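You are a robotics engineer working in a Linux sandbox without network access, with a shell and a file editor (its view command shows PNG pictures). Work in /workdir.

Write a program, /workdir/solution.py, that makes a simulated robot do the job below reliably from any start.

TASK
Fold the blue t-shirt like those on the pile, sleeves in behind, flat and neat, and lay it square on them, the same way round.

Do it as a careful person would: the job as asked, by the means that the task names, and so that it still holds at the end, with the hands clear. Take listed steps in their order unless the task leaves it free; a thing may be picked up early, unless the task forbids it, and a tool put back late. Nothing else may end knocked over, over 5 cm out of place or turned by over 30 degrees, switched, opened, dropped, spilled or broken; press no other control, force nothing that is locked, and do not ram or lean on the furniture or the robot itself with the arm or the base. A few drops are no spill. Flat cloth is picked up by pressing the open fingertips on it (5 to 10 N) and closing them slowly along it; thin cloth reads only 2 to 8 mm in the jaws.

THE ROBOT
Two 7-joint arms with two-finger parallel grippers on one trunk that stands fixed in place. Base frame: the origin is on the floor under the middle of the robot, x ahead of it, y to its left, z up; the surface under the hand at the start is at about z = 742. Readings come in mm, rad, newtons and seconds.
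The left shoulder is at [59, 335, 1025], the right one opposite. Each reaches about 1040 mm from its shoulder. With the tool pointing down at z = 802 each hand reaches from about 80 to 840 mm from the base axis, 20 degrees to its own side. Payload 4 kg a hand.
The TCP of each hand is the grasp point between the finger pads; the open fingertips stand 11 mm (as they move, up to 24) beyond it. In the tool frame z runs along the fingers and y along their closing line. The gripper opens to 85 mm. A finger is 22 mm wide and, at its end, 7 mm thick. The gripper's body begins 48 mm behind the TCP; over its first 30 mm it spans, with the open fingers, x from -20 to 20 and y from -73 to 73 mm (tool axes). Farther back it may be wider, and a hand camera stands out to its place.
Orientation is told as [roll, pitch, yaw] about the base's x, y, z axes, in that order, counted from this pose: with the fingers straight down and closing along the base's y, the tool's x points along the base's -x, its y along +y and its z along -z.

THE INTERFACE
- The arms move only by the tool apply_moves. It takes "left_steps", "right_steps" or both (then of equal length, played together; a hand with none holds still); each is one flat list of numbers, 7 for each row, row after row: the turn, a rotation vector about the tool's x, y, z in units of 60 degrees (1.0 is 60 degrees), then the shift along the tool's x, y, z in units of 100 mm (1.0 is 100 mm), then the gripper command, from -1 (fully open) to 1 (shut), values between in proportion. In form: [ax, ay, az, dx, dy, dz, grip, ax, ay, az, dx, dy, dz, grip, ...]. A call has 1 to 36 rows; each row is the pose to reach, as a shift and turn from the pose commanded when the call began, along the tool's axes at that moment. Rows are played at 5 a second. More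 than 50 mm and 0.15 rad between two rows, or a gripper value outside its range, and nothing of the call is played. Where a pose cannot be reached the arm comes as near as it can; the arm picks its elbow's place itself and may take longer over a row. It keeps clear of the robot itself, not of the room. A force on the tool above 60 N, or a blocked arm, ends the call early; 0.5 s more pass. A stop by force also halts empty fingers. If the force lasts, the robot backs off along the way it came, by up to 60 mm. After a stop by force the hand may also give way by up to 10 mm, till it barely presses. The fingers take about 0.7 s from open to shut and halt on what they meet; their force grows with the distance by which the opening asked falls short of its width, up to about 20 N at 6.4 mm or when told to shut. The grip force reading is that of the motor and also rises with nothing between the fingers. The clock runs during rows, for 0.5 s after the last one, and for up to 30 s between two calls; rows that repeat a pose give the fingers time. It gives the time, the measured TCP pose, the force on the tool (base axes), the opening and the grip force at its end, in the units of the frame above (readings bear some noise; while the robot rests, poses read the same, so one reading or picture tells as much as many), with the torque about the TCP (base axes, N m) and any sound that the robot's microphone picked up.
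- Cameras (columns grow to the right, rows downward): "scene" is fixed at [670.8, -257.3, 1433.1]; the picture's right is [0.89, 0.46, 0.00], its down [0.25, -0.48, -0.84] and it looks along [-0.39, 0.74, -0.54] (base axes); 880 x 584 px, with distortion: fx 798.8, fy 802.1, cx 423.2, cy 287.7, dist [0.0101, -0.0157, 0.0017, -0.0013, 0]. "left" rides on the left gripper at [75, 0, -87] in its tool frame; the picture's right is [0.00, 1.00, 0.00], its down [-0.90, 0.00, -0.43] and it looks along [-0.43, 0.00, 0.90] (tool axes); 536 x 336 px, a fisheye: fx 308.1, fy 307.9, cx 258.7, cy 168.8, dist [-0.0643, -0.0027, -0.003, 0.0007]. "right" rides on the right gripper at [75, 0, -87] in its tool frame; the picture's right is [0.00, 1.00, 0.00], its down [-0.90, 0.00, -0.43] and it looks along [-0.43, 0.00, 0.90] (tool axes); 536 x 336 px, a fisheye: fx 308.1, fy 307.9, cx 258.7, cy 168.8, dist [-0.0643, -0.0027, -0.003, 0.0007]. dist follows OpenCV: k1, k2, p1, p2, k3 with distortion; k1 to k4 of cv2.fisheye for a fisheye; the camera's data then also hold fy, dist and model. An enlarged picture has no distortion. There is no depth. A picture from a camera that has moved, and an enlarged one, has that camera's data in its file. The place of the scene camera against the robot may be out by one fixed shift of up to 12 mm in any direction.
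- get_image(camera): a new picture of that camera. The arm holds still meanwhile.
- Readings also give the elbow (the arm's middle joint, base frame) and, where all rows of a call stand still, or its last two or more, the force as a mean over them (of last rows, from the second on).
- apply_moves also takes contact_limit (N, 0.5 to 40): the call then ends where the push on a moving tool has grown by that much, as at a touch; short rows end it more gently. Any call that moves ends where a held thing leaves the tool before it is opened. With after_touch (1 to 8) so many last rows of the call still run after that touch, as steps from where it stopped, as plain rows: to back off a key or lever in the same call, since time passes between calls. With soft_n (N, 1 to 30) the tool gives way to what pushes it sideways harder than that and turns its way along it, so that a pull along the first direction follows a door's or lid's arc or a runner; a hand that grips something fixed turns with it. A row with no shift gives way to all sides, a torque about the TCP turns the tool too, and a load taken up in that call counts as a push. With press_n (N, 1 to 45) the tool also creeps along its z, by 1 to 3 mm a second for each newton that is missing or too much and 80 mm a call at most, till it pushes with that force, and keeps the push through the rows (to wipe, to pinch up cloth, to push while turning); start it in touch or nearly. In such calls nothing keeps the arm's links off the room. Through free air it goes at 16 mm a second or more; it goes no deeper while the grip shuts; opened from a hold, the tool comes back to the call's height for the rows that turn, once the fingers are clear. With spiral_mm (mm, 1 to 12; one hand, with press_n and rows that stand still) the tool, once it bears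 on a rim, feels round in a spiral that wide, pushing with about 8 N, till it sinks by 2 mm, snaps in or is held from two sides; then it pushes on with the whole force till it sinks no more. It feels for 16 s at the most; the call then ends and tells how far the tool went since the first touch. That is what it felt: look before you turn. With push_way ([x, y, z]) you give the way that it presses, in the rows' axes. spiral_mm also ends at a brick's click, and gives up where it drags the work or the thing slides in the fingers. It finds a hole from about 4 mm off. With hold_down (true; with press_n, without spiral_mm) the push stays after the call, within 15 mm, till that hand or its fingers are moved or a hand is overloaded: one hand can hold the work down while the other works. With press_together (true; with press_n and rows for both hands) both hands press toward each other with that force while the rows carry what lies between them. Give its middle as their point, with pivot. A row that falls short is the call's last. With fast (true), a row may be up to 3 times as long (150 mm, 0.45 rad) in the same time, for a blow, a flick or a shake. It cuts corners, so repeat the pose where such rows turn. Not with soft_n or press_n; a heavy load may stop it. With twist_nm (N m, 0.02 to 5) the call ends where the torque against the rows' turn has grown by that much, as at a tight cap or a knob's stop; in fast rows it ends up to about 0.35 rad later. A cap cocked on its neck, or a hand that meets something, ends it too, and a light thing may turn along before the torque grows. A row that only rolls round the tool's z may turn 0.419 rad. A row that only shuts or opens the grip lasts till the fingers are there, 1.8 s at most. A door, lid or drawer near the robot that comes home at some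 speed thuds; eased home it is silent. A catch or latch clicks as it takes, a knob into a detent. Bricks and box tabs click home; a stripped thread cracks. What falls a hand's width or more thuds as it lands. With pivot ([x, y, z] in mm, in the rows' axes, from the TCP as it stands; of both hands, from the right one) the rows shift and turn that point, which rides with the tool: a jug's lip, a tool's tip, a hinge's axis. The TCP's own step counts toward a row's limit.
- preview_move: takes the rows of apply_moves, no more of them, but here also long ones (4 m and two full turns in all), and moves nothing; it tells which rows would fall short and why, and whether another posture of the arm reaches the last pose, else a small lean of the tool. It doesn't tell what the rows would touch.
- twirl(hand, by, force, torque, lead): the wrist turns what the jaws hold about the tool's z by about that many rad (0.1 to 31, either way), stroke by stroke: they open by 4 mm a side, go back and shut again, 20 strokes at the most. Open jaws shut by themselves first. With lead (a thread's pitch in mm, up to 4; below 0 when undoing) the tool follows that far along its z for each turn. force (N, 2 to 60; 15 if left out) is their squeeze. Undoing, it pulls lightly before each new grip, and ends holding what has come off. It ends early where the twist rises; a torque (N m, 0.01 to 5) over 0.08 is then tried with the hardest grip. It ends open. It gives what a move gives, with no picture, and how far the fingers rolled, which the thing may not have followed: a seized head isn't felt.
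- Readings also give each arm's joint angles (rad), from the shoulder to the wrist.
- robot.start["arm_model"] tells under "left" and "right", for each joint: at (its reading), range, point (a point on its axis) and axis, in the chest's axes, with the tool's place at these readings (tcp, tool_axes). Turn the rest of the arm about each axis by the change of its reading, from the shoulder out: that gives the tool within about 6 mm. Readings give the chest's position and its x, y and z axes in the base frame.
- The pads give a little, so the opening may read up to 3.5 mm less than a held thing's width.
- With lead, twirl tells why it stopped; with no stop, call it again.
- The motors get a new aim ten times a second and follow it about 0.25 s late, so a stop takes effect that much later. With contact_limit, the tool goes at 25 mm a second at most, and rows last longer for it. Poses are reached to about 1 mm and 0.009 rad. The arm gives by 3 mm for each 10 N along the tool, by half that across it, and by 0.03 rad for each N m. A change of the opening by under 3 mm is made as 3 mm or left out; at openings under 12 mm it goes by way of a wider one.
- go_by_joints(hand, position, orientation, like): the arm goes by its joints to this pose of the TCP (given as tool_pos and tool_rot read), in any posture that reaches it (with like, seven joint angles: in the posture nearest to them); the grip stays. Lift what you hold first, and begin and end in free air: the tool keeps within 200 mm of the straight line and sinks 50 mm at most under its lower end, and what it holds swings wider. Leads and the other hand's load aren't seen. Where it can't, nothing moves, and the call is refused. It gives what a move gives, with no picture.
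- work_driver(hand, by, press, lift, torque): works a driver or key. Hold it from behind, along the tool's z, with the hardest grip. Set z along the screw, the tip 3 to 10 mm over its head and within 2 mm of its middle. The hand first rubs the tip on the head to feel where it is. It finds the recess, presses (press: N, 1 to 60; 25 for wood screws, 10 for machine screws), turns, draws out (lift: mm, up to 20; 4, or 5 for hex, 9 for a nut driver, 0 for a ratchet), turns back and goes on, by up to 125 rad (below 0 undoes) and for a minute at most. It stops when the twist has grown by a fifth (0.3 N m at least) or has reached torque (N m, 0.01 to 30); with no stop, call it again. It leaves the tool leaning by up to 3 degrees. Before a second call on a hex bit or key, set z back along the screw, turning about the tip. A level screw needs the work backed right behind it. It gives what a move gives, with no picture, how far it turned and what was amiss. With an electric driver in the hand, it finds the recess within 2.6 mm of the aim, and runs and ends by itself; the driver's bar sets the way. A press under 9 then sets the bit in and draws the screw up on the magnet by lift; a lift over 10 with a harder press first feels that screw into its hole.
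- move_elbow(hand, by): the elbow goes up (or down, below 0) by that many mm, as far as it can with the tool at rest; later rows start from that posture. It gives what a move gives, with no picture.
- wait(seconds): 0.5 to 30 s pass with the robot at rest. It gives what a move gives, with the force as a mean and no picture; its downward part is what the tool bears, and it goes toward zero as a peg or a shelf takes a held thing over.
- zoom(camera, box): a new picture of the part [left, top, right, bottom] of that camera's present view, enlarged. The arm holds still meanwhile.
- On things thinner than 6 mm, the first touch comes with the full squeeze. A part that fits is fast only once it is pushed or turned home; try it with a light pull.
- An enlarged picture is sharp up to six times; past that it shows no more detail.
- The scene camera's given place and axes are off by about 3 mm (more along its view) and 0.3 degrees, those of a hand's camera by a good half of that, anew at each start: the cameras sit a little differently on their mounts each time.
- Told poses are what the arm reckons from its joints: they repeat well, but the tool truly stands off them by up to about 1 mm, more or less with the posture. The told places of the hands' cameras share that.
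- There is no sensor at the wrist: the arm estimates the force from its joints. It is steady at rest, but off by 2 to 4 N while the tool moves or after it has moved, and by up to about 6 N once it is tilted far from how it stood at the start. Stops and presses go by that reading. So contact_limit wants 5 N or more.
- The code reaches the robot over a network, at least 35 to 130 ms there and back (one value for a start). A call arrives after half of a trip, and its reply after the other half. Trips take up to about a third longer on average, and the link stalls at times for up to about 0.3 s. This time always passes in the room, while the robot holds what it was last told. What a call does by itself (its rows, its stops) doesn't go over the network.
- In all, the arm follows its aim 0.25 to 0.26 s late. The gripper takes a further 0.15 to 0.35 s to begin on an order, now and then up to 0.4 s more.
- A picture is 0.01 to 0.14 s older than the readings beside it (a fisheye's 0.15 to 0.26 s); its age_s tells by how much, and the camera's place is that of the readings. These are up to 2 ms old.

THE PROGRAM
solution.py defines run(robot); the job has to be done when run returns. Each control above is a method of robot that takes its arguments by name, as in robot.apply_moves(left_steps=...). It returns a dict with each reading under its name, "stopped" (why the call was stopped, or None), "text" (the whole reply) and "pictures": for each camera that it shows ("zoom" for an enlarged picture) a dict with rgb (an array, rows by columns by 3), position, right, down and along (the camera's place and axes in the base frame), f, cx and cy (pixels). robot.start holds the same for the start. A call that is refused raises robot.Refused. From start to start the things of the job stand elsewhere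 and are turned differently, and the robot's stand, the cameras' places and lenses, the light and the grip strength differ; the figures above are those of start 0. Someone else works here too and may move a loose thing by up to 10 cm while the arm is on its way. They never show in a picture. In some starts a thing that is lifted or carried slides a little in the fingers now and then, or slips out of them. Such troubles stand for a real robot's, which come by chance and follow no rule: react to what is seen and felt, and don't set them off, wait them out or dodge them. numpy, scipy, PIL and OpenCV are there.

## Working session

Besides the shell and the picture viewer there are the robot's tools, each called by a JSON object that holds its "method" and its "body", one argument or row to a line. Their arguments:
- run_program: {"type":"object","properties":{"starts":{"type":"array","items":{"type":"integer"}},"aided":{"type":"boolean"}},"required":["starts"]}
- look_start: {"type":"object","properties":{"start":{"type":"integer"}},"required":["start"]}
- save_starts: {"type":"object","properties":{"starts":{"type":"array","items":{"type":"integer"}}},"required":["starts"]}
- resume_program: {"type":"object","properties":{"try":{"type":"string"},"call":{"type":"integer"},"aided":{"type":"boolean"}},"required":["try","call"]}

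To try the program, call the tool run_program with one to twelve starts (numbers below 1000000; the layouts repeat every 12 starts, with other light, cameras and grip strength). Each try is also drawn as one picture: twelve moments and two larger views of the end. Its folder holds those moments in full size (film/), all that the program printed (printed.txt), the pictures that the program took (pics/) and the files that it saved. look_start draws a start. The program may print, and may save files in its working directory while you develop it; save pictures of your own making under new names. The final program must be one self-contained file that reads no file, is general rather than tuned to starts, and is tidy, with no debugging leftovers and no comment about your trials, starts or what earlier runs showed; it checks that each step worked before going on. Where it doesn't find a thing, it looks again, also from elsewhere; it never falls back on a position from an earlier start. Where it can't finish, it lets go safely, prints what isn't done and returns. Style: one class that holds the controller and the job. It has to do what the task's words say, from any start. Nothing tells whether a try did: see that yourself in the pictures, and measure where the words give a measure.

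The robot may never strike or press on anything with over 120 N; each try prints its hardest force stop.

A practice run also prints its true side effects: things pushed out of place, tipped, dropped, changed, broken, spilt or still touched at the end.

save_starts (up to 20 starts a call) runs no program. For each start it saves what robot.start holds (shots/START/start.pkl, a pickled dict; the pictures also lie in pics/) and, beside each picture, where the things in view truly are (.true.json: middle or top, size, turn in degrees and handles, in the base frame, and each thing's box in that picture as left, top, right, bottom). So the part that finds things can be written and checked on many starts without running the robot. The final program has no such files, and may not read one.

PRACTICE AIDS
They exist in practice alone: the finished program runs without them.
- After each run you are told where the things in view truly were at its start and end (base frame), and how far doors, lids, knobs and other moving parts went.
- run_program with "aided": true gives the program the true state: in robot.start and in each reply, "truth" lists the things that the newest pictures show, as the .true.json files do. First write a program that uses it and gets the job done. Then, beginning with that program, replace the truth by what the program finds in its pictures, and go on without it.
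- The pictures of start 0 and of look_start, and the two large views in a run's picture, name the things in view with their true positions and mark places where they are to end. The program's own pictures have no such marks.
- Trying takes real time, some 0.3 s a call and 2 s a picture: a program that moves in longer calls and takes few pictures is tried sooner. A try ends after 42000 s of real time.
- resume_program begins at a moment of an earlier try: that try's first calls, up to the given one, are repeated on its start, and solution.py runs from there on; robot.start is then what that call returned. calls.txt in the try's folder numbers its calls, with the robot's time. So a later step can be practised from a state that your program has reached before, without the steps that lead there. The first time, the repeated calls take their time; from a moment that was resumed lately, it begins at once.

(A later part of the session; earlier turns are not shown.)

```bash
cd /workdir; tail -30 sim/1/out.txt; cat rem; cat mk; cat dev/hooks.py
```

```text
34 grasp l:207,327
34 grasp r:-207,326
79 grasp l:-144,46&-144,609
79 grasp r:-138,316&-144,358
Traceback p/t.py", line 1040, in advance
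    self.fold_onto_pile(*halved)
    ~~~~~~~~~~~~~~~~~~~^^^^^^^^^
  File "/tmp/t.py", line 1117, in g
    try: out = f(self, *a, **k)
               ~^^^^^^^^^^^^^^^
  File "/tmp/t.py", line 986, in fold_onto_pile
    self.zigzag(lambda aside, height: self.abreast(over(aside), self.top + height, width, facing), half)
    ~~~~~~~~~~~^^^^^^^^^^^^^^^^^^^^^^^^^^^^^^^^^^^^^^^^^^^^^^^^^^^^^^^^^^^^^^^^^^^^^^^^^^^^^^^^^^^^^^^^^
  File "/tmp/t.py", line 1177, in _zig
    _measure(self, path)
    ~~~~~~~~^^^^^^^^^^^^
  File "/tmp/t.py", line 1168, in _measure
    for T in self.robot.get_image(camera=camera).get("truth", ()):
             ~~~~~~~~~~~~~~~~~~~~^^^^^^^^^^^^^^^
  File "/workdir/dev/sim.py", line 176, in get_image
    h = camera; R = s.R[h]; pic = {k: v for k, v in s.d["pictures"]["left"].items() if k != "rgb"}
                    ~~~^^^
KeyError: 'scene'

RESULT 1 bad t=95 awake=27 over(near,far,right,left)=[2, -14, -26, 10] neck=[147, -19] up=0.99 top=78 pile=417/15 maxF=21 KB=4000
#!/bin/bash
# rem "dict(...)": builds solution.py for a remote development run
/workdir/mk; sed "s/^_CFG = {}/_CFG = $1/" /workdir/dev/prog.py > /workdir/solution.py; python3 -m py_compile /workdir/solution.py; grep -n "^_CFG" /workdir/solution.py
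#!/bin/bash
cat /workdir/dev/core.py /workdir/dev/hooks.py > /workdir/dev/prog.py


# ---- development log
_CFG = {}
_LOCAL = __import__('os').path.exists('/workdir/dev/sim.py') and 'sim.py' in __import__('sys').argv[0]
class _Stop(BaseException): pass
import time as _time, builtins as _b
_log = open("log.txt", "w", buffering=1); _t0 = _time.time(); _n = [0]
def _p(self, *a): _b.print(f"[{_time.time()-_t0:.0f} t={self.reading['time']:.1f}]", *a, file=_log)
def _r(v):
    if isinstance(v, np.ndarray) and v.size > 20: return "mask"
    if isinstance(v, dict): return {k[0]: _r(x) for k, x in v.items()} if "rgb" not in v else "pic"
    if isinstance(v, (tuple, list)): return [_r(x) for x in v]
    if isinstance(v, np.ndarray): return [int(round(x)) for x in v.ravel() if x == x]
    return round(float(v), 1) if isinstance(v, (float, np.floating)) else v
def _wrap(name, after=None):
    f = getattr(Folder, name)
    def g(self, *a, **k):
        if after is None: _p(self, ">", name, *_r(a), *(f"{x}={_r(y)}" for x, y in k.items()))
        try: out = f(self, *a, **k)
        except Trouble as e: _p(self, "TROUBLE in", name, e); raise
        if after: after(self, out, *a, **k)
        return out
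    setattr(Folder, name, g)
def _mv(self, out, *a, **k):
    L = self.reading
    _p(self, "  mv", *(f"{h[0]}{_r(self.pose[h])} F{L[h+'_wrist_force'][0]:.0f},{L[h+'_wrist_force'][1]:.0f},{L[h+'_wrist_force'][2]:.0f} w{L[h+'_width']} e{_r(L[h+'_tool_pos'] - self.frame[h][0])} q{[round(float(x), 1) for x in L[h+'_joint angles']]}".replace(", ", ",") for h in HANDS if any(h in l for l in a)), "" if out else ("CUT", L["stopped"], [v for k, v in L.items() if "reach" in k]), L.get("sound", ""))
_last = {}
def _save(self, pics, z, y, polys=(), shape=None):
    vs = [top_view(p, z) for p in pics]; w = [s[..., None] * (1e3 if i == 0 else 1.) for i, (v, s) in enumerate(vs)]
    im = (sum(v * x for (v, s), x in zip(vs, w)) / (sum(w) + 1e-6)).astype(np.uint8)[..., ::-1].copy()
    for P, c in (*([(rim(shape), (0, 0, 255))] if shape is not None else []), *((p, (0, 255, 0)) for p in polys)): cv2.polylines(im, [np.round((P - ORIGIN) / CELL)[:, ::-1].astype(np.int32)], False, c, 1)
    c = int((y - ORIGIN[1]) / CELL); r = int((self.near - 40 - ORIGIN[0]) / CELL); im = im[r:r + 320, c - 200:c + 200][::-1, ::-1].copy()
    cv2.putText(im, f"{self.reading['time']:.0f}", (2, 14), 0, .5, (0, 0, 255)); cv2.imwrite(f"top_{_n[0]:02d}.png", im)
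def _see(self, out, pics):
    _n[0] += 1; _p(self, "see", _n[0], "area", int(area(out[0]) / 1000), "ring", out[1], _r(out[2])); _last["see"] = pics, TABLE + 3, self.view; _last["shape"] = out[0]; _save(self, *_last["see"], shape=out[0])
def _note(self, *a):
    _p(self, *_r(a))
    if a[0] == "hem" and a[4] < 12: _save(self, *_last["see"], [a[1] + np.array([(336, 1), (0, 1), (0, -1), (336, -1)]) @ [way(a[2]), a[3]]], _last["shape"])
    if a[0] == "inspect" and _LOCAL: _p(self, self.robot.verdict())
    if a[0] == "inspect": _n[0] += 1; _save(self, [_last["pic"]], a[1], self.pile[1], [self.pile + CORNERS[[0, 1, 2, 3, 0]] * self.size / 2 @ axes(self.pile_angle)])
Folder.note = _note
def _pl(self, out, *a, **k): _p(self, "pile", *_r((self.pile, self.pile_angle, self.size, self.top)))
def _plan(self, out, *a): _p(self, "plan", *_r((self.near, self.far, self.right, self.left, self.middle, out)))
for _k in "pinch trail spread shake_out lay_out lay_down halve fold_onto_pile push_pile take_off_pile recover take_up_posture".split(): _wrap(_k)
for _k, _f in dict(attempt=_mv, see_shirt=_see, find_pile=_pl, measure_pile=_pl, locate_pile=_pl, set_up=_plan, place_for_halving=_plan, inspect=_plan).items(): _wrap(_k, _f)
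import os as _os, inspect as _i
def _cfg(k, d): return _os.environ.get(k, _CFG.get(k, d))
_carry = Folder.carry
def _split(self, hands, *legs, **k):
    if _LOCAL or not {"halve", "fold_onto_pile"} & {f.function for f in _i.stack(0)} or not _cfg("SHOTS", 0): return _carry(self, hands, *legs, **k)
    for group in [[l] for l in legs if len(l) > 1] if _cfg("SHOTS", 0) == 2 else [legs]:
        _carry(self, hands, *group, **k); _p(self, "  scene"); self.robot.get_image(camera="scene")
Folder.carry = _split
if _cfg("STOP", ""):
    def _stop(self, *a): raise _Stop
    for _k in _cfg("STOP", "").split(): setattr(Folder, _k, _stop)
for _kv in _os.environ.get("SET", "").split():
    globals()[_kv.split("=")[0]] = float(_kv.split("=")[1])
def _picture(self, hand):
    self.reading = self.robot.wait(seconds=0.5); reply = self.robot.get_image(camera=hand); _last["pic"] = reply["pictures"][hand]
    for T in reply.get("truth", ()):
        if "own_corners" in T:
            s = str({k: np.round(v).astype(int).tolist() for k, v in T.items() if k in ("own_corners", "neck", "corners", "top_z")})
            if s != _last.get("truth"): _p(self, "  truth", s); _last["truth"] = s
    return _last["pic"]
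Folder.picture = _picture
LAST_START = float(_cfg("LAST_START", 0)); LAST_STEP = float(_cfg("LAST_STEP", 300))
def _measure(self, tag, camera="scene"):
    if _LOCAL: _p(self, tag, self.robot.verdict()); return
    for T in self.robot.get_image(camera=camera).get("truth", ()):
        if "own_corners" in T:
            loc = lambda P: np.round(np.c_[(np.atleast_2d(P)[:, :2] - self.pile) @ axes(self.pile_angle).T, np.atleast_2d(P)[:, 2] - 781]).astype(int).tolist()
            _p(self, "MEASURE", tag, *(f"{k}={loc(T[k])}".replace(" ", "") for k in ("corners", "own_corners", "neck", "centre") if k in T), "top", T.get("top_z", 0) - 781)
if _cfg("ZLAB", 0):
    def _zig(self, at, half):
        for i, path in enumerate(_cfg("ZLAB", 0)):
            if i: self.carry(HANDS, at(60, 200), at(half, 490), {"rows": 5}, speed=250)
            self.carry(HANDS, *(l for v, h, *r in path for l in (at(v, h), *({"rows": x} for x in r))), at(half - 22, 26), speed=150)
            _measure(self, path)
    Folder.zigzag = _zig
_inspect = Folder.inspect
def _ins(self):
    out = _inspect(self); _measure(self, "final", "left" if self.pile[1] - 0 > -70 else "right")
    if _cfg("PAT", 0):
        hand = "left" if self.pile[1] > 0 else "right"; frame = axes(self.pile_angle)
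        spots = [self.pile + np.array(p) @ frame for p in ((-150, -95), (-60, -110), (40, -110), (-150, 100))]
        P = self.touching({hand: (spots[0], self.pile_angle + 90)}, give=0)[hand]
        self.move({**self.out_of_the_way(OTHER[hand], self.pile[1]), hand: pose(P[:2], self.top + 120, P[3], P[4:6], 40)})
        self.attempt(*(l for s in spots for l in ({hand: pose(s, self.top + 80)}, {hand: pose(z=self.top + 18), "speed": 120}, {"rows": 2}, {hand: pose(z=self.top + 80), "speed": 150})))
        self.move({hand: pose(z=self.top + 200)}); out = _inspect(self); _measure(self, "patted", "left" if self.pile[1] - 0 > -70 else "right")
    if _cfg("END", 0): raise _Stop
    return out
Folder.inspect = _ins
def run(robot):
    try: Folder(robot).run()
    except _Stop: print('stopped')
    except (TimeoutError, SystemExit): raise
    except Exception:
        import traceback; print("Traceback", traceback.format_exc()[-900:])
```

```bash
cd /workdir; wc dev/core.py; sed -n 1,420p dev/core.py
```

```text
 1097  7082 57132 dev/core.py
"""Folds the loose t-shirt like those on the pile and lays it on them.

The shirt is shaken out and laid face up, and its lower half is turned under. Then it is lifted by one
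of its long fold lines and laid on the pile in a zigzag, which tucks both sides and sleeves in behind.

Lengths are in mm and angles in degrees, in the base frame. A hand's pose is the vector
[x, y, z of the fingertips, heading of its camera side, lean towards x, lean towards y, gap].
"""
from collections import Counter

import cv2
import numpy as np
from scipy.ndimage import binary_fill_holes, map_coordinates
from scipy.optimize import minimize
from scipy.spatial.distance import cdist
from scipy.spatial.transform import Rotation

TABLE = 742.0
HANDS = ("left", "right")
SIDE = {"left": 1, "right": -1}
OTHER = {"left": "right", "right": "left"}
DOWN = np.diag([-1.0, 1.0, -1.0])
UPPER_ARM, FOREARM, HAND = 421.0, 314.0, 334.0
OPEN = 85.0
CORNERS = np.array([(1, 1), (1, -1), (-1, -1), (-1, 1)])
LEANS = 6.0 * np.mgrid[-6:7, -6:7].reshape(2, -1).T

# The top view of the table: the place of its first cell and the size of a cell.
ORIGIN, CELL = np.array([100.0, -1400.0]), 2.5
GRID = ORIGIN + CELL * np.stack(np.mgrid[:440, :1120], -1)

# The spread shirt: half its width, and how far above the hem its parts lie.
HALF_WIDTH = 232.0
CROSS_FOLD, RING, SHOULDER, COLLAR = 322.0, 486.0, 650.0, 682.0
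# With its lower half turned under: half its outline, from the fold towards the collar and to one side.
HALVED = np.array([(0, 0), (0, 232), (80, 285), (190, 350), (290, 210), (360, 76)], float)
LANE = 820.0  # how far the shirt is trailed out
LAST_START, LAST_STEP = 720.0, 1000.0  # seconds after which it is no longer folded anew, or at all


class Trouble(Exception):
    """A step did not work out; the job goes on from a fresh look."""


def unit(v):
    return np.asarray(v, float) / (np.linalg.norm(v) + 1e-9)


def way(angle):
    return np.stack([np.cos(np.radians(angle)), np.sin(np.radians(angle))], -1)


def bearing(v):
    return np.degrees(np.arctan2(v[1], v[0]))


def wrap(angle, period=360):
    return (angle + period / 2) % period - period / 2


def axes(angle):
    """Rows: the direction `angle` and the one to its left."""
    return np.stack([way(angle), way(angle + 90)], -2)


def excess(value):
    return np.maximum(value, 0)


def pose(xy=None, z=None, heading=None, lean=None, gap=None):
    """A pose in which whatever is left out stays as it was."""
    xy, lean = ((None, None) if v is None else v for v in (xy, lean))
    return np.array([*xy, z, heading, *lean, gap], float)


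def finger_length(gap):
    """How far the fingertips stand beyond the TCP."""
    return np.sqrt(57.15 ** 2 - (gap / 2 - 5) ** 2) - 32.4


def fingers_for(lean):
    """The direction of the fingers at one or more leans."""
    size = np.radians(np.linalg.norm(lean, axis=-1, keepdims=True))
    return np.concatenate([np.radians(lean) * np.sinc(size / np.pi), -np.cos(size)], -1)


def disc(radius):
    size = 2 * round(radius / CELL) + 1
    return cv2.getStructuringElement(cv2.MORPH_ELLIPSE, (size, size))


def grown(mask, radius):
    change = cv2.dilate if radius > 0 else cv2.erode
    return change(mask.astype(np.uint8), disc(abs(radius))) > 0


def blobs(mask, least=2500):
    """The connected parts of a top view that cover `least` square mm, largest first."""
    count, labels, stats, _ = cv2.connectedComponentsWithStats(mask.astype(np.uint8))
    order = sorted(range(1, count), key=lambda i: -stats[i, cv2.CC_STAT_AREA])
    return [labels == i for i in order if stats[i, cv2.CC_STAT_AREA] * CELL ** 2 > least]


def largest(mask, name):
    found = blobs(mask)
    if not found:
        raise Trouble(f"{name} is not in view")
    return found[0]


def area(mask):
    return mask.sum() * CELL ** 2


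def rim(mask):
    found, _ = cv2.findContours(mask.astype(np.uint8), cv2.RETR_EXTERNAL, cv2.CHAIN_APPROX_NONE)
    return ORIGIN + CELL * max(found, key=len)[:, 0, ::-1]


def drawn(polygon):
    cells = np.round((polygon - ORIGIN) / CELL)[:, ::-1].astype(np.int32)
    return cv2.fillPoly(np.zeros(GRID.shape[:2], np.uint8), [cells], 1) > 0


def box(centre, angle, size):
    return drawn(centre + CORNERS * size / 2 @ axes(angle))


def depth_in(mask):
    """A function that tells how far points lie inside a shape; outside it is negative."""
    inside, outside = (cv2.distanceTransform(m.astype(np.uint8), cv2.DIST_L2, 5) for m in (mask, ~mask))
    field = CELL * (inside - outside)
    return lambda points: map_coordinates(field, ((points - ORIGIN) / CELL).T, order=1, mode="nearest")


def descend(cost, start, step, rounds):
    simplex = np.vstack([start, start + np.diag(step)])
    return minimize(cost, start, method="Nelder-Mead",
                    options={"initial_simplex": simplex, "maxiter": rounds, "xatol": 0.2, "fatol": 1e-3})


def hull(points):
    return drawn(cv2.convexHull(np.float32(points))[:, 0])


def corner(mask, point):
    """Where to pinch the corner of a shape at `point`, and the bearing of its inside."""
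    points = GRID[mask]
    inward = unit(points[np.linalg.norm(points - point, axis=1) < 45].mean(0) - point)
    return point + 16 * inward, bearing(inward)


def fit_end(shape, depth, angles):
    """Lays a square end of the shirt, with its sides as far as `depth`, on the rim of a shape.

    Returns the middle of the end, the bearing into the shirt, the step to its left side and the mean miss.
    """
    inside, points = depth_in(shape), rim(shape)
    own = np.vstack([np.linspace((0, -0.9), (0, 0.9), 14), *(np.linspace((20, s), (depth, s), 9) for s in (1, -1))])

    def across(p):
        return p[4] * way(p[2] + 90 + p[3])

    def miss(p):
        return np.minimum(np.abs(inside(p[:2] + own @ [way(p[2]), across(p)])), 30).mean()

    def cost(p):
        return miss(p) + (p[3] / 6) ** 2 + ((p[4] - HALF_WIDTH) / 14) ** 2

    starts = []
    for angle in angles:
        along, aside = axes(angle) @ points.T
        aside = aside[along < along.min() + 0.6 * depth + 20]
        starts.append(np.r_[(along.min() + 8, (aside.min() + aside.max()) / 2) @ axes(angle), angle, 0, HALF_WIDTH])
    rough = min((descend(cost, s, [12, 12, 4, 2, 6], 80) for s in sorted(starts, key=cost)[:4]), key=lambda r: r.fun)
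    best = descend(cost, rough.x, [4, 4, 1, 1, 3], 150).x
    return best[:2], wrap(best[2]), across(best), miss(best)


def top_view(picture, z):
    """A fisheye picture as seen from above at height z, and which cells of that it shows."""
    rgb = picture["rgb"]
    rays = np.dstack([GRID, np.full(GRID.shape[:2], z)]) - picture["position"]
    x, y, depth = (rays.astype(np.float32) @ np.float32(picture[k]) for k in ("right", "down", "along"))
    radius = np.hypot(x, y) + 1e-6
    angle = np.arctan2(radius, depth)
    scale = angle * np.polyval(np.float32([*picture["dist"][::-1], 1]), angle ** 2) / radius
    column = np.float32(np.where(angle < 1.2, picture["cx"] + picture["f"] * x * scale, -9))
    row = np.float32(picture["cy"] + picture["fy"] * y * scale)
    fingers = (rgb.max(2) < 70) & ~is_blue(rgb)
    fingers[:int(0.58 * len(rgb))] = False
    fingers = cv2.morphologyEx(fingers.astype(np.uint8), cv2.MORPH_OPEN, np.ones((5, 5)))
    fingers = cv2.morphologyEx(fingers, cv2.MORPH_CLOSE, np.ones((11, 11)))
    clear = 255 - 255 * cv2.dilate(fingers, np.ones((9, 9)))
    return (cv2.remap(rgb, column, row, cv2.INTER_LINEAR).astype(np.float32),
            cv2.remap(clear, column, row, cv2.INTER_LINEAR) == 255)


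def tint(rgb):
    return rgb / (rgb.sum(-1, keepdims=True) + 1)


def is_blue(rgb):
    red, _, blue = np.moveaxis(np.float32(rgb), -1, 0)
    return blue - red > 0.06 * (blue + red) + 4


def print_in(rgb, seen):
    """The yellow and the pale cells of a top view, judged against the table and the cloth in it."""
    red, green, blue = np.moveaxis(rgb, -1, 0)
    cloth = seen & is_blue(rgb)
    bright = seen & ~cloth & (green > 90) & (green > 0.7 * red)
    if not cloth.any() or not bright.any():
        return cloth & False, cloth & False
    yellow = bright & (blue < 0.8 * np.median(blue[bright] / green[bright]) * green)
    return yellow, seen & ~yellow & (red > 1.4 * np.median(red[cloth]) + 30)


def read_print(ring, pale):
    """The middle of the ring and, from the line of text below it, the bearing of the collar; or None."""
    found = blobs(ring, 2300)
    if not found:
        return None
    centre = GRID[found[0]].mean(0)
    text = GRID[pale] - centre
    text = text[np.abs(np.linalg.norm(text, axis=1) - 85) < 40]
    for _ in range(2):
        if len(text) * CELL ** 2 < 1200:
            return None
        along, across = np.linalg.svd(text - text.mean(0), full_matrices=False)[2]
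        text = text[np.abs(text @ across - np.median(text @ across)) < 22]
    if np.ptp(text @ along) < 140:
        return None
    return centre, bearing(-across * np.sign(text.mean(0) @ across))


class Folder:
    def __init__(self, robot):
        self.robot = robot
        self.reading = robot.start
        chest = np.array(robot.start["chest position"])
        self.shoulder = {h: chest + [60, 330 * SIDE[h], 0] for h in HANDS}
        self.pose, self.frame = {}, {}
        self.table = np.ones(GRID.shape[:2], bool)
        self.near, self.far, self.right, self.left = 200.0, 950.0, -750.0, 750.0
        self.pile, self.pile_angle, self.home = None, 0.0, None
        self.size, self.top = np.array([350.0, 275.0]), TABLE + 35
        self.side = 1  # on which side of the pile the shirt is spread
        self.middle = self.view = 0.0  # the y at which it is spread, and at which it was last put down
        self.centre = np.zeros(2)  # the middle of the shirt when it was last seen
        self.face_up = False  # whether the shirt is thought to be the way round that brings its print on top
        self.tries = Counter()
        self.chance = np.random.default_rng(0)

    # ------------------------------------------------------------------ moving

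    def arm_line(self, hand, point, fingers):
        """Elbow and wrist of an arm with its fingertips at `point`, and whether it can stand so."""
        wrist = point - HAND * fingers - self.shoulder[hand]
        span, level = np.linalg.norm(wrist, axis=-1), np.hypot(wrist[..., 0], wrist[..., 1])
        bend = (span ** 2 + FOREARM ** 2 - UPPER_ARM ** 2) / (2 * span * FOREARM)
        rise = np.arctan2(wrist[..., 2], level) - np.arccos(np.clip(bend, -1, 1))
        forearm = np.stack([*(wrist[..., :2].T * np.cos(rise) / level), np.sin(rise)], -1)
        good = (span > 290) & (span < 712) & (level > 150) & (np.sum(forearm * fingers, axis=-1) > -0.33)
        wrist = wrist + self.shoulder[hand]
        return wrist - FOREARM * forearm, wrist, good

    def reaching_lean(self, hand, p):
        """The lean of a pose, changed towards or away from the shoulder as far as the arm needs."""
        leans = p[4:6] + np.array(sorted(np.arange(-45.0, 100), key=abs))[:, None] * self.outward(hand, p)
        good = self.arm_line(hand, p[:3], fingers_for(leans))[2]
        if not good.any():
            raise Trouble(f"the {hand} hand cannot reach {np.round(p[:3])}")
        return leans[np.argmax(good)]

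    def arm_points(self, hand, p):
        """Points along the middle of an arm, from its post to its hand and camera."""
        fingers = fingers_for(self.reaching_lean(hand, p))
        elbow, wrist, _ = self.arm_line(hand, p[:3], fingers)
        camera = p[:3] - 110 * fingers + [*(60 * way(p[3])), 0]
        joints = [self.shoulder[hand] - [0, 0, 280], self.shoulder[hand], elbow, wrist, p[:3] - 90 * fingers, camera]
        return np.vstack([np.linspace(a, b, 7) for a, b in zip(joints, joints[1:])])

    def easy_lean(self, hand, point, other_arm):
        """The least lean that keeps the elbow ahead of the shoulder and the wrist off the other arm's points."""
        leans = LEANS + self.reaching_lean(hand, np.r_[point, 0, 0, 0])
        elbow, wrist, good = self.arm_line(hand, point, fingers_for(leans))
        ahead = (elbow - self.shoulder[hand])[:, :2] @ self.outward(hand, point)
        room = np.min([cdist(p, other_arm).min(1) for p in (elbow, wrist, (wrist + point) / 2)], axis=0)
        cost = np.linalg.norm(LEANS, axis=1) + 0.4 * excess(80 - ahead) + 0.7 * excess(175 - room)
        return leans[np.argmin(np.where(good, cost, np.inf))]

    def strain(self, places, reach, least=180):
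        """How awkward it is to have the hands at these places: far out, close in, or under the other arm."""
        total = 0
        for hand, xy in places.items():
            distance = np.linalg.norm(xy - self.shoulder[hand][:2], axis=-1)
            own, arm = (p - self.shoulder[OTHER[hand]][:2] for p in (xy, places[OTHER[hand]]))
            share = np.clip((own * arm).sum(-1) / (arm * arm).sum(-1), 0, 1)
            room = np.linalg.norm(own - share[..., None] * arm, axis=-1)
            total = total + excess(distance - reach) + excess(least - distance) + excess(200 - room)
        return total

    def outward(self, hand, xy):
        return unit(xy[:2] - self.shoulder[hand][:2])

    def tool_frame(self, hand, p):
        lean = self.reaching_lean(hand, p)
        turn = (Rotation.from_rotvec([lean[1], -lean[0], 0], degrees=True)
                * Rotation.from_euler("z", p[3] + 180, degrees=True)).as_matrix() @ DOWN
        return p[:3] - finger_length(p[6]) * turn[:, 2], turn

    def take_pose_from_reading(self, hand, gap):
        tcp = np.array(self.reading[hand + "_tool_pos"])
        turn = Rotation.from_euler("xyz", self.reading[hand + "_tool_rot"]).as_matrix() @ DOWN
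        lean = unit(turn[:2, 2]) * np.degrees(np.arccos(np.clip(-turn[2, 2], -1, 1)))
        upright = Rotation.from_rotvec([-lean[1], lean[0], 0], degrees=True).as_matrix() @ turn
        out = bearing(self.outward(hand, tcp))
        heading = out + wrap(bearing(upright[:, 0]) - out)
        self.frame[hand] = tcp, turn
        self.pose[hand] = np.array([*(tcp + finger_length(gap) * turn[:, 2]), heading, *lean, gap])

    def rows_for(self, start, end, speed, least):
        """Tool frames and gaps, at even times, along the straight way between poses."""
        def at(share):
            poses = {h: start[h] + share * (end[h] - start[h]) for h in start}
            return {h: (*self.tool_frame(h, p), p[6]) for h, p in poses.items()}

        shares = np.linspace(0, 1, 13)
        samples = [at(share) for share in shares]
        effort = np.cumsum([0] + [
            max(max(np.linalg.norm(a[h][0] - b[h][0]) / speed,
                    Rotation.from_matrix(a[h][1].T @ b[h][1]).magnitude() / 1.1, 1e-3) for h in a)
            for a, b in zip(samples, samples[1:])])
        count = max(least, int(np.ceil(5 * effort[-1] - 0.1)))
        return [at(s) for s in np.interp(np.arange(1, count + 1) / count * effort[-1], effort, shares)]

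    def attempt(self, *legs, speed=400.0, **options):
        """Plays legs, each {hand: pose} with an optional "speed" and least number of "rows".

        Returns whether all of it was played.
        """
        now = {h: self.pose[h] for h in HANDS if any(h in leg for leg in legs)}
        rows = []
        for leg in legs:
            goal = {h: np.where(np.isnan(leg.get(h, pose())), p, leg.get(h, p)) for h, p in now.items()}
            rows += self.rows_for(now, goal, leg.get("speed", speed), leg.get("rows", 1))
            now = goal
        if all(np.allclose(now[h], self.pose[h]) for h in now) and len(rows) == 1:
            return True
        for first in range(0, len(rows), 36):
            steps = dict(options)
            for hand in now:
                tcps, turns, gaps = map(np.array, zip(*(row[hand] for row in rows[first:first + 36])))
                tcp, turn = self.frame[hand]
                turned = Rotation.from_matrix([np.eye(3), *(turn.T @ turns)])
                if (np.linalg.norm(np.diff([tcp, *tcps], axis=0), axis=1).max() > 49
                        or (turned[:-1].inv() * turned[1:]).magnitude().max() > 0.145):
                    steps["fast"] = True
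                steps[hand + "_steps"] = np.c_[turned[1:].as_rotvec(degrees=True) / 60, (tcps - tcp) @ turn / 100,
                                               np.clip(1 - 2 * gaps / OPEN, -1, 1)].ravel().tolist()
                self.frame[hand] = tcps[-1], turns[-1]
            self.reading = self.robot.apply_moves(**steps)
            if self.reading["stopped"] or any("reach" in key for key in self.reading):
                for hand in now:
                    self.take_pose_from_reading(hand, rows[first][hand][2])
                return False
        self.pose.update(now)
        return True

    def move(self, *legs, **options):
        if not self.attempt(*legs, **options):
            raise Trouble(self.reading["stopped"] or "an arm fell short of its pose")

    def carry(self, hands, *legs, **options):
        """A move in which these hands must keep hold of the cloth."""
        self.move(*legs, **options)
        if not all(self.holds(h) for h in hands):
            raise Trouble("the shirt slipped out of the fingers")

    def holds(self, hand):
        return self.reading[hand + "_width"] > 0.7

    def lookout(self, y, depth=340.0):
        """A pose whose camera sees, clear of the fingers, the table around `depth` behind its near edge."""
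        x = self.near + depth
        stand = max(320 + 0.37 * x, 455)
        return pose((stand, y), 1260, 0, (15.5 + bearing((630, x - stand - 50)), 0), OPEN)

    def out_of_the_way(self, hand, y):
        """A leg that takes a hand, if it is free, to its own side of the place y."""
        idle = self.pose[hand][6] > 10 and SIDE[hand] * (self.pose[hand][1] - y) < 380
        return {hand: self.lookout(y + SIDE[hand] * 420)} if idle else {}

    def take_up_posture(self, hand):
        """Goes by the joints to a lookout on the hand's own side, with the elbow up and the wrist in mid range."""
        other = self.reading[OTHER[hand] + "_tool_pos"][1]
        y = SIDE[hand] * max(SIDE[hand] * other + 380, 190) if OTHER[hand] in self.pose else SIDE[hand] * 400
        tcp, turn = self.tool_frame(hand, self.lookout(y))
        self.reading = self.robot.go_by_joints(
            hand=hand, position=tcp.tolist(), orientation=Rotation.from_matrix(turn @ DOWN).as_euler("xyz").tolist(),
            like=[np.radians(bearing(self.outward(hand, tcp))), 0.3, 0.0, 0.8, 0.0, 1.7, 0.0])
        self.take_pose_from_reading(hand, self.reading[hand + "_width"])

    def twisted(self, hand):
        joints = self.reading[hand + "_joint angles"]
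        heading = np.radians(bearing(self.outward(hand, self.pose[hand])))
        return abs(joints[0] - heading) > 1.3 or abs(joints[2]) > 1.3 or abs(joints[4]) > 1.6

    def stand_back(self, leg):
        """Moves the empty hands, and unwinds an arm that has got twisted."""
        arrived = self.attempt(leg)
        twisted = [h for h in leg if self.twisted(h)] or ([] if arrived else list(leg))
        for hand in twisted:
            self.take_up_posture(hand)
        if twisted:
            self.move(leg)

    def touching_poses(self, hand, xy, heading, z, give, later):
        """Poses with both fingertips level at height z, closing across `heading`, each with its awkwardness."""
```

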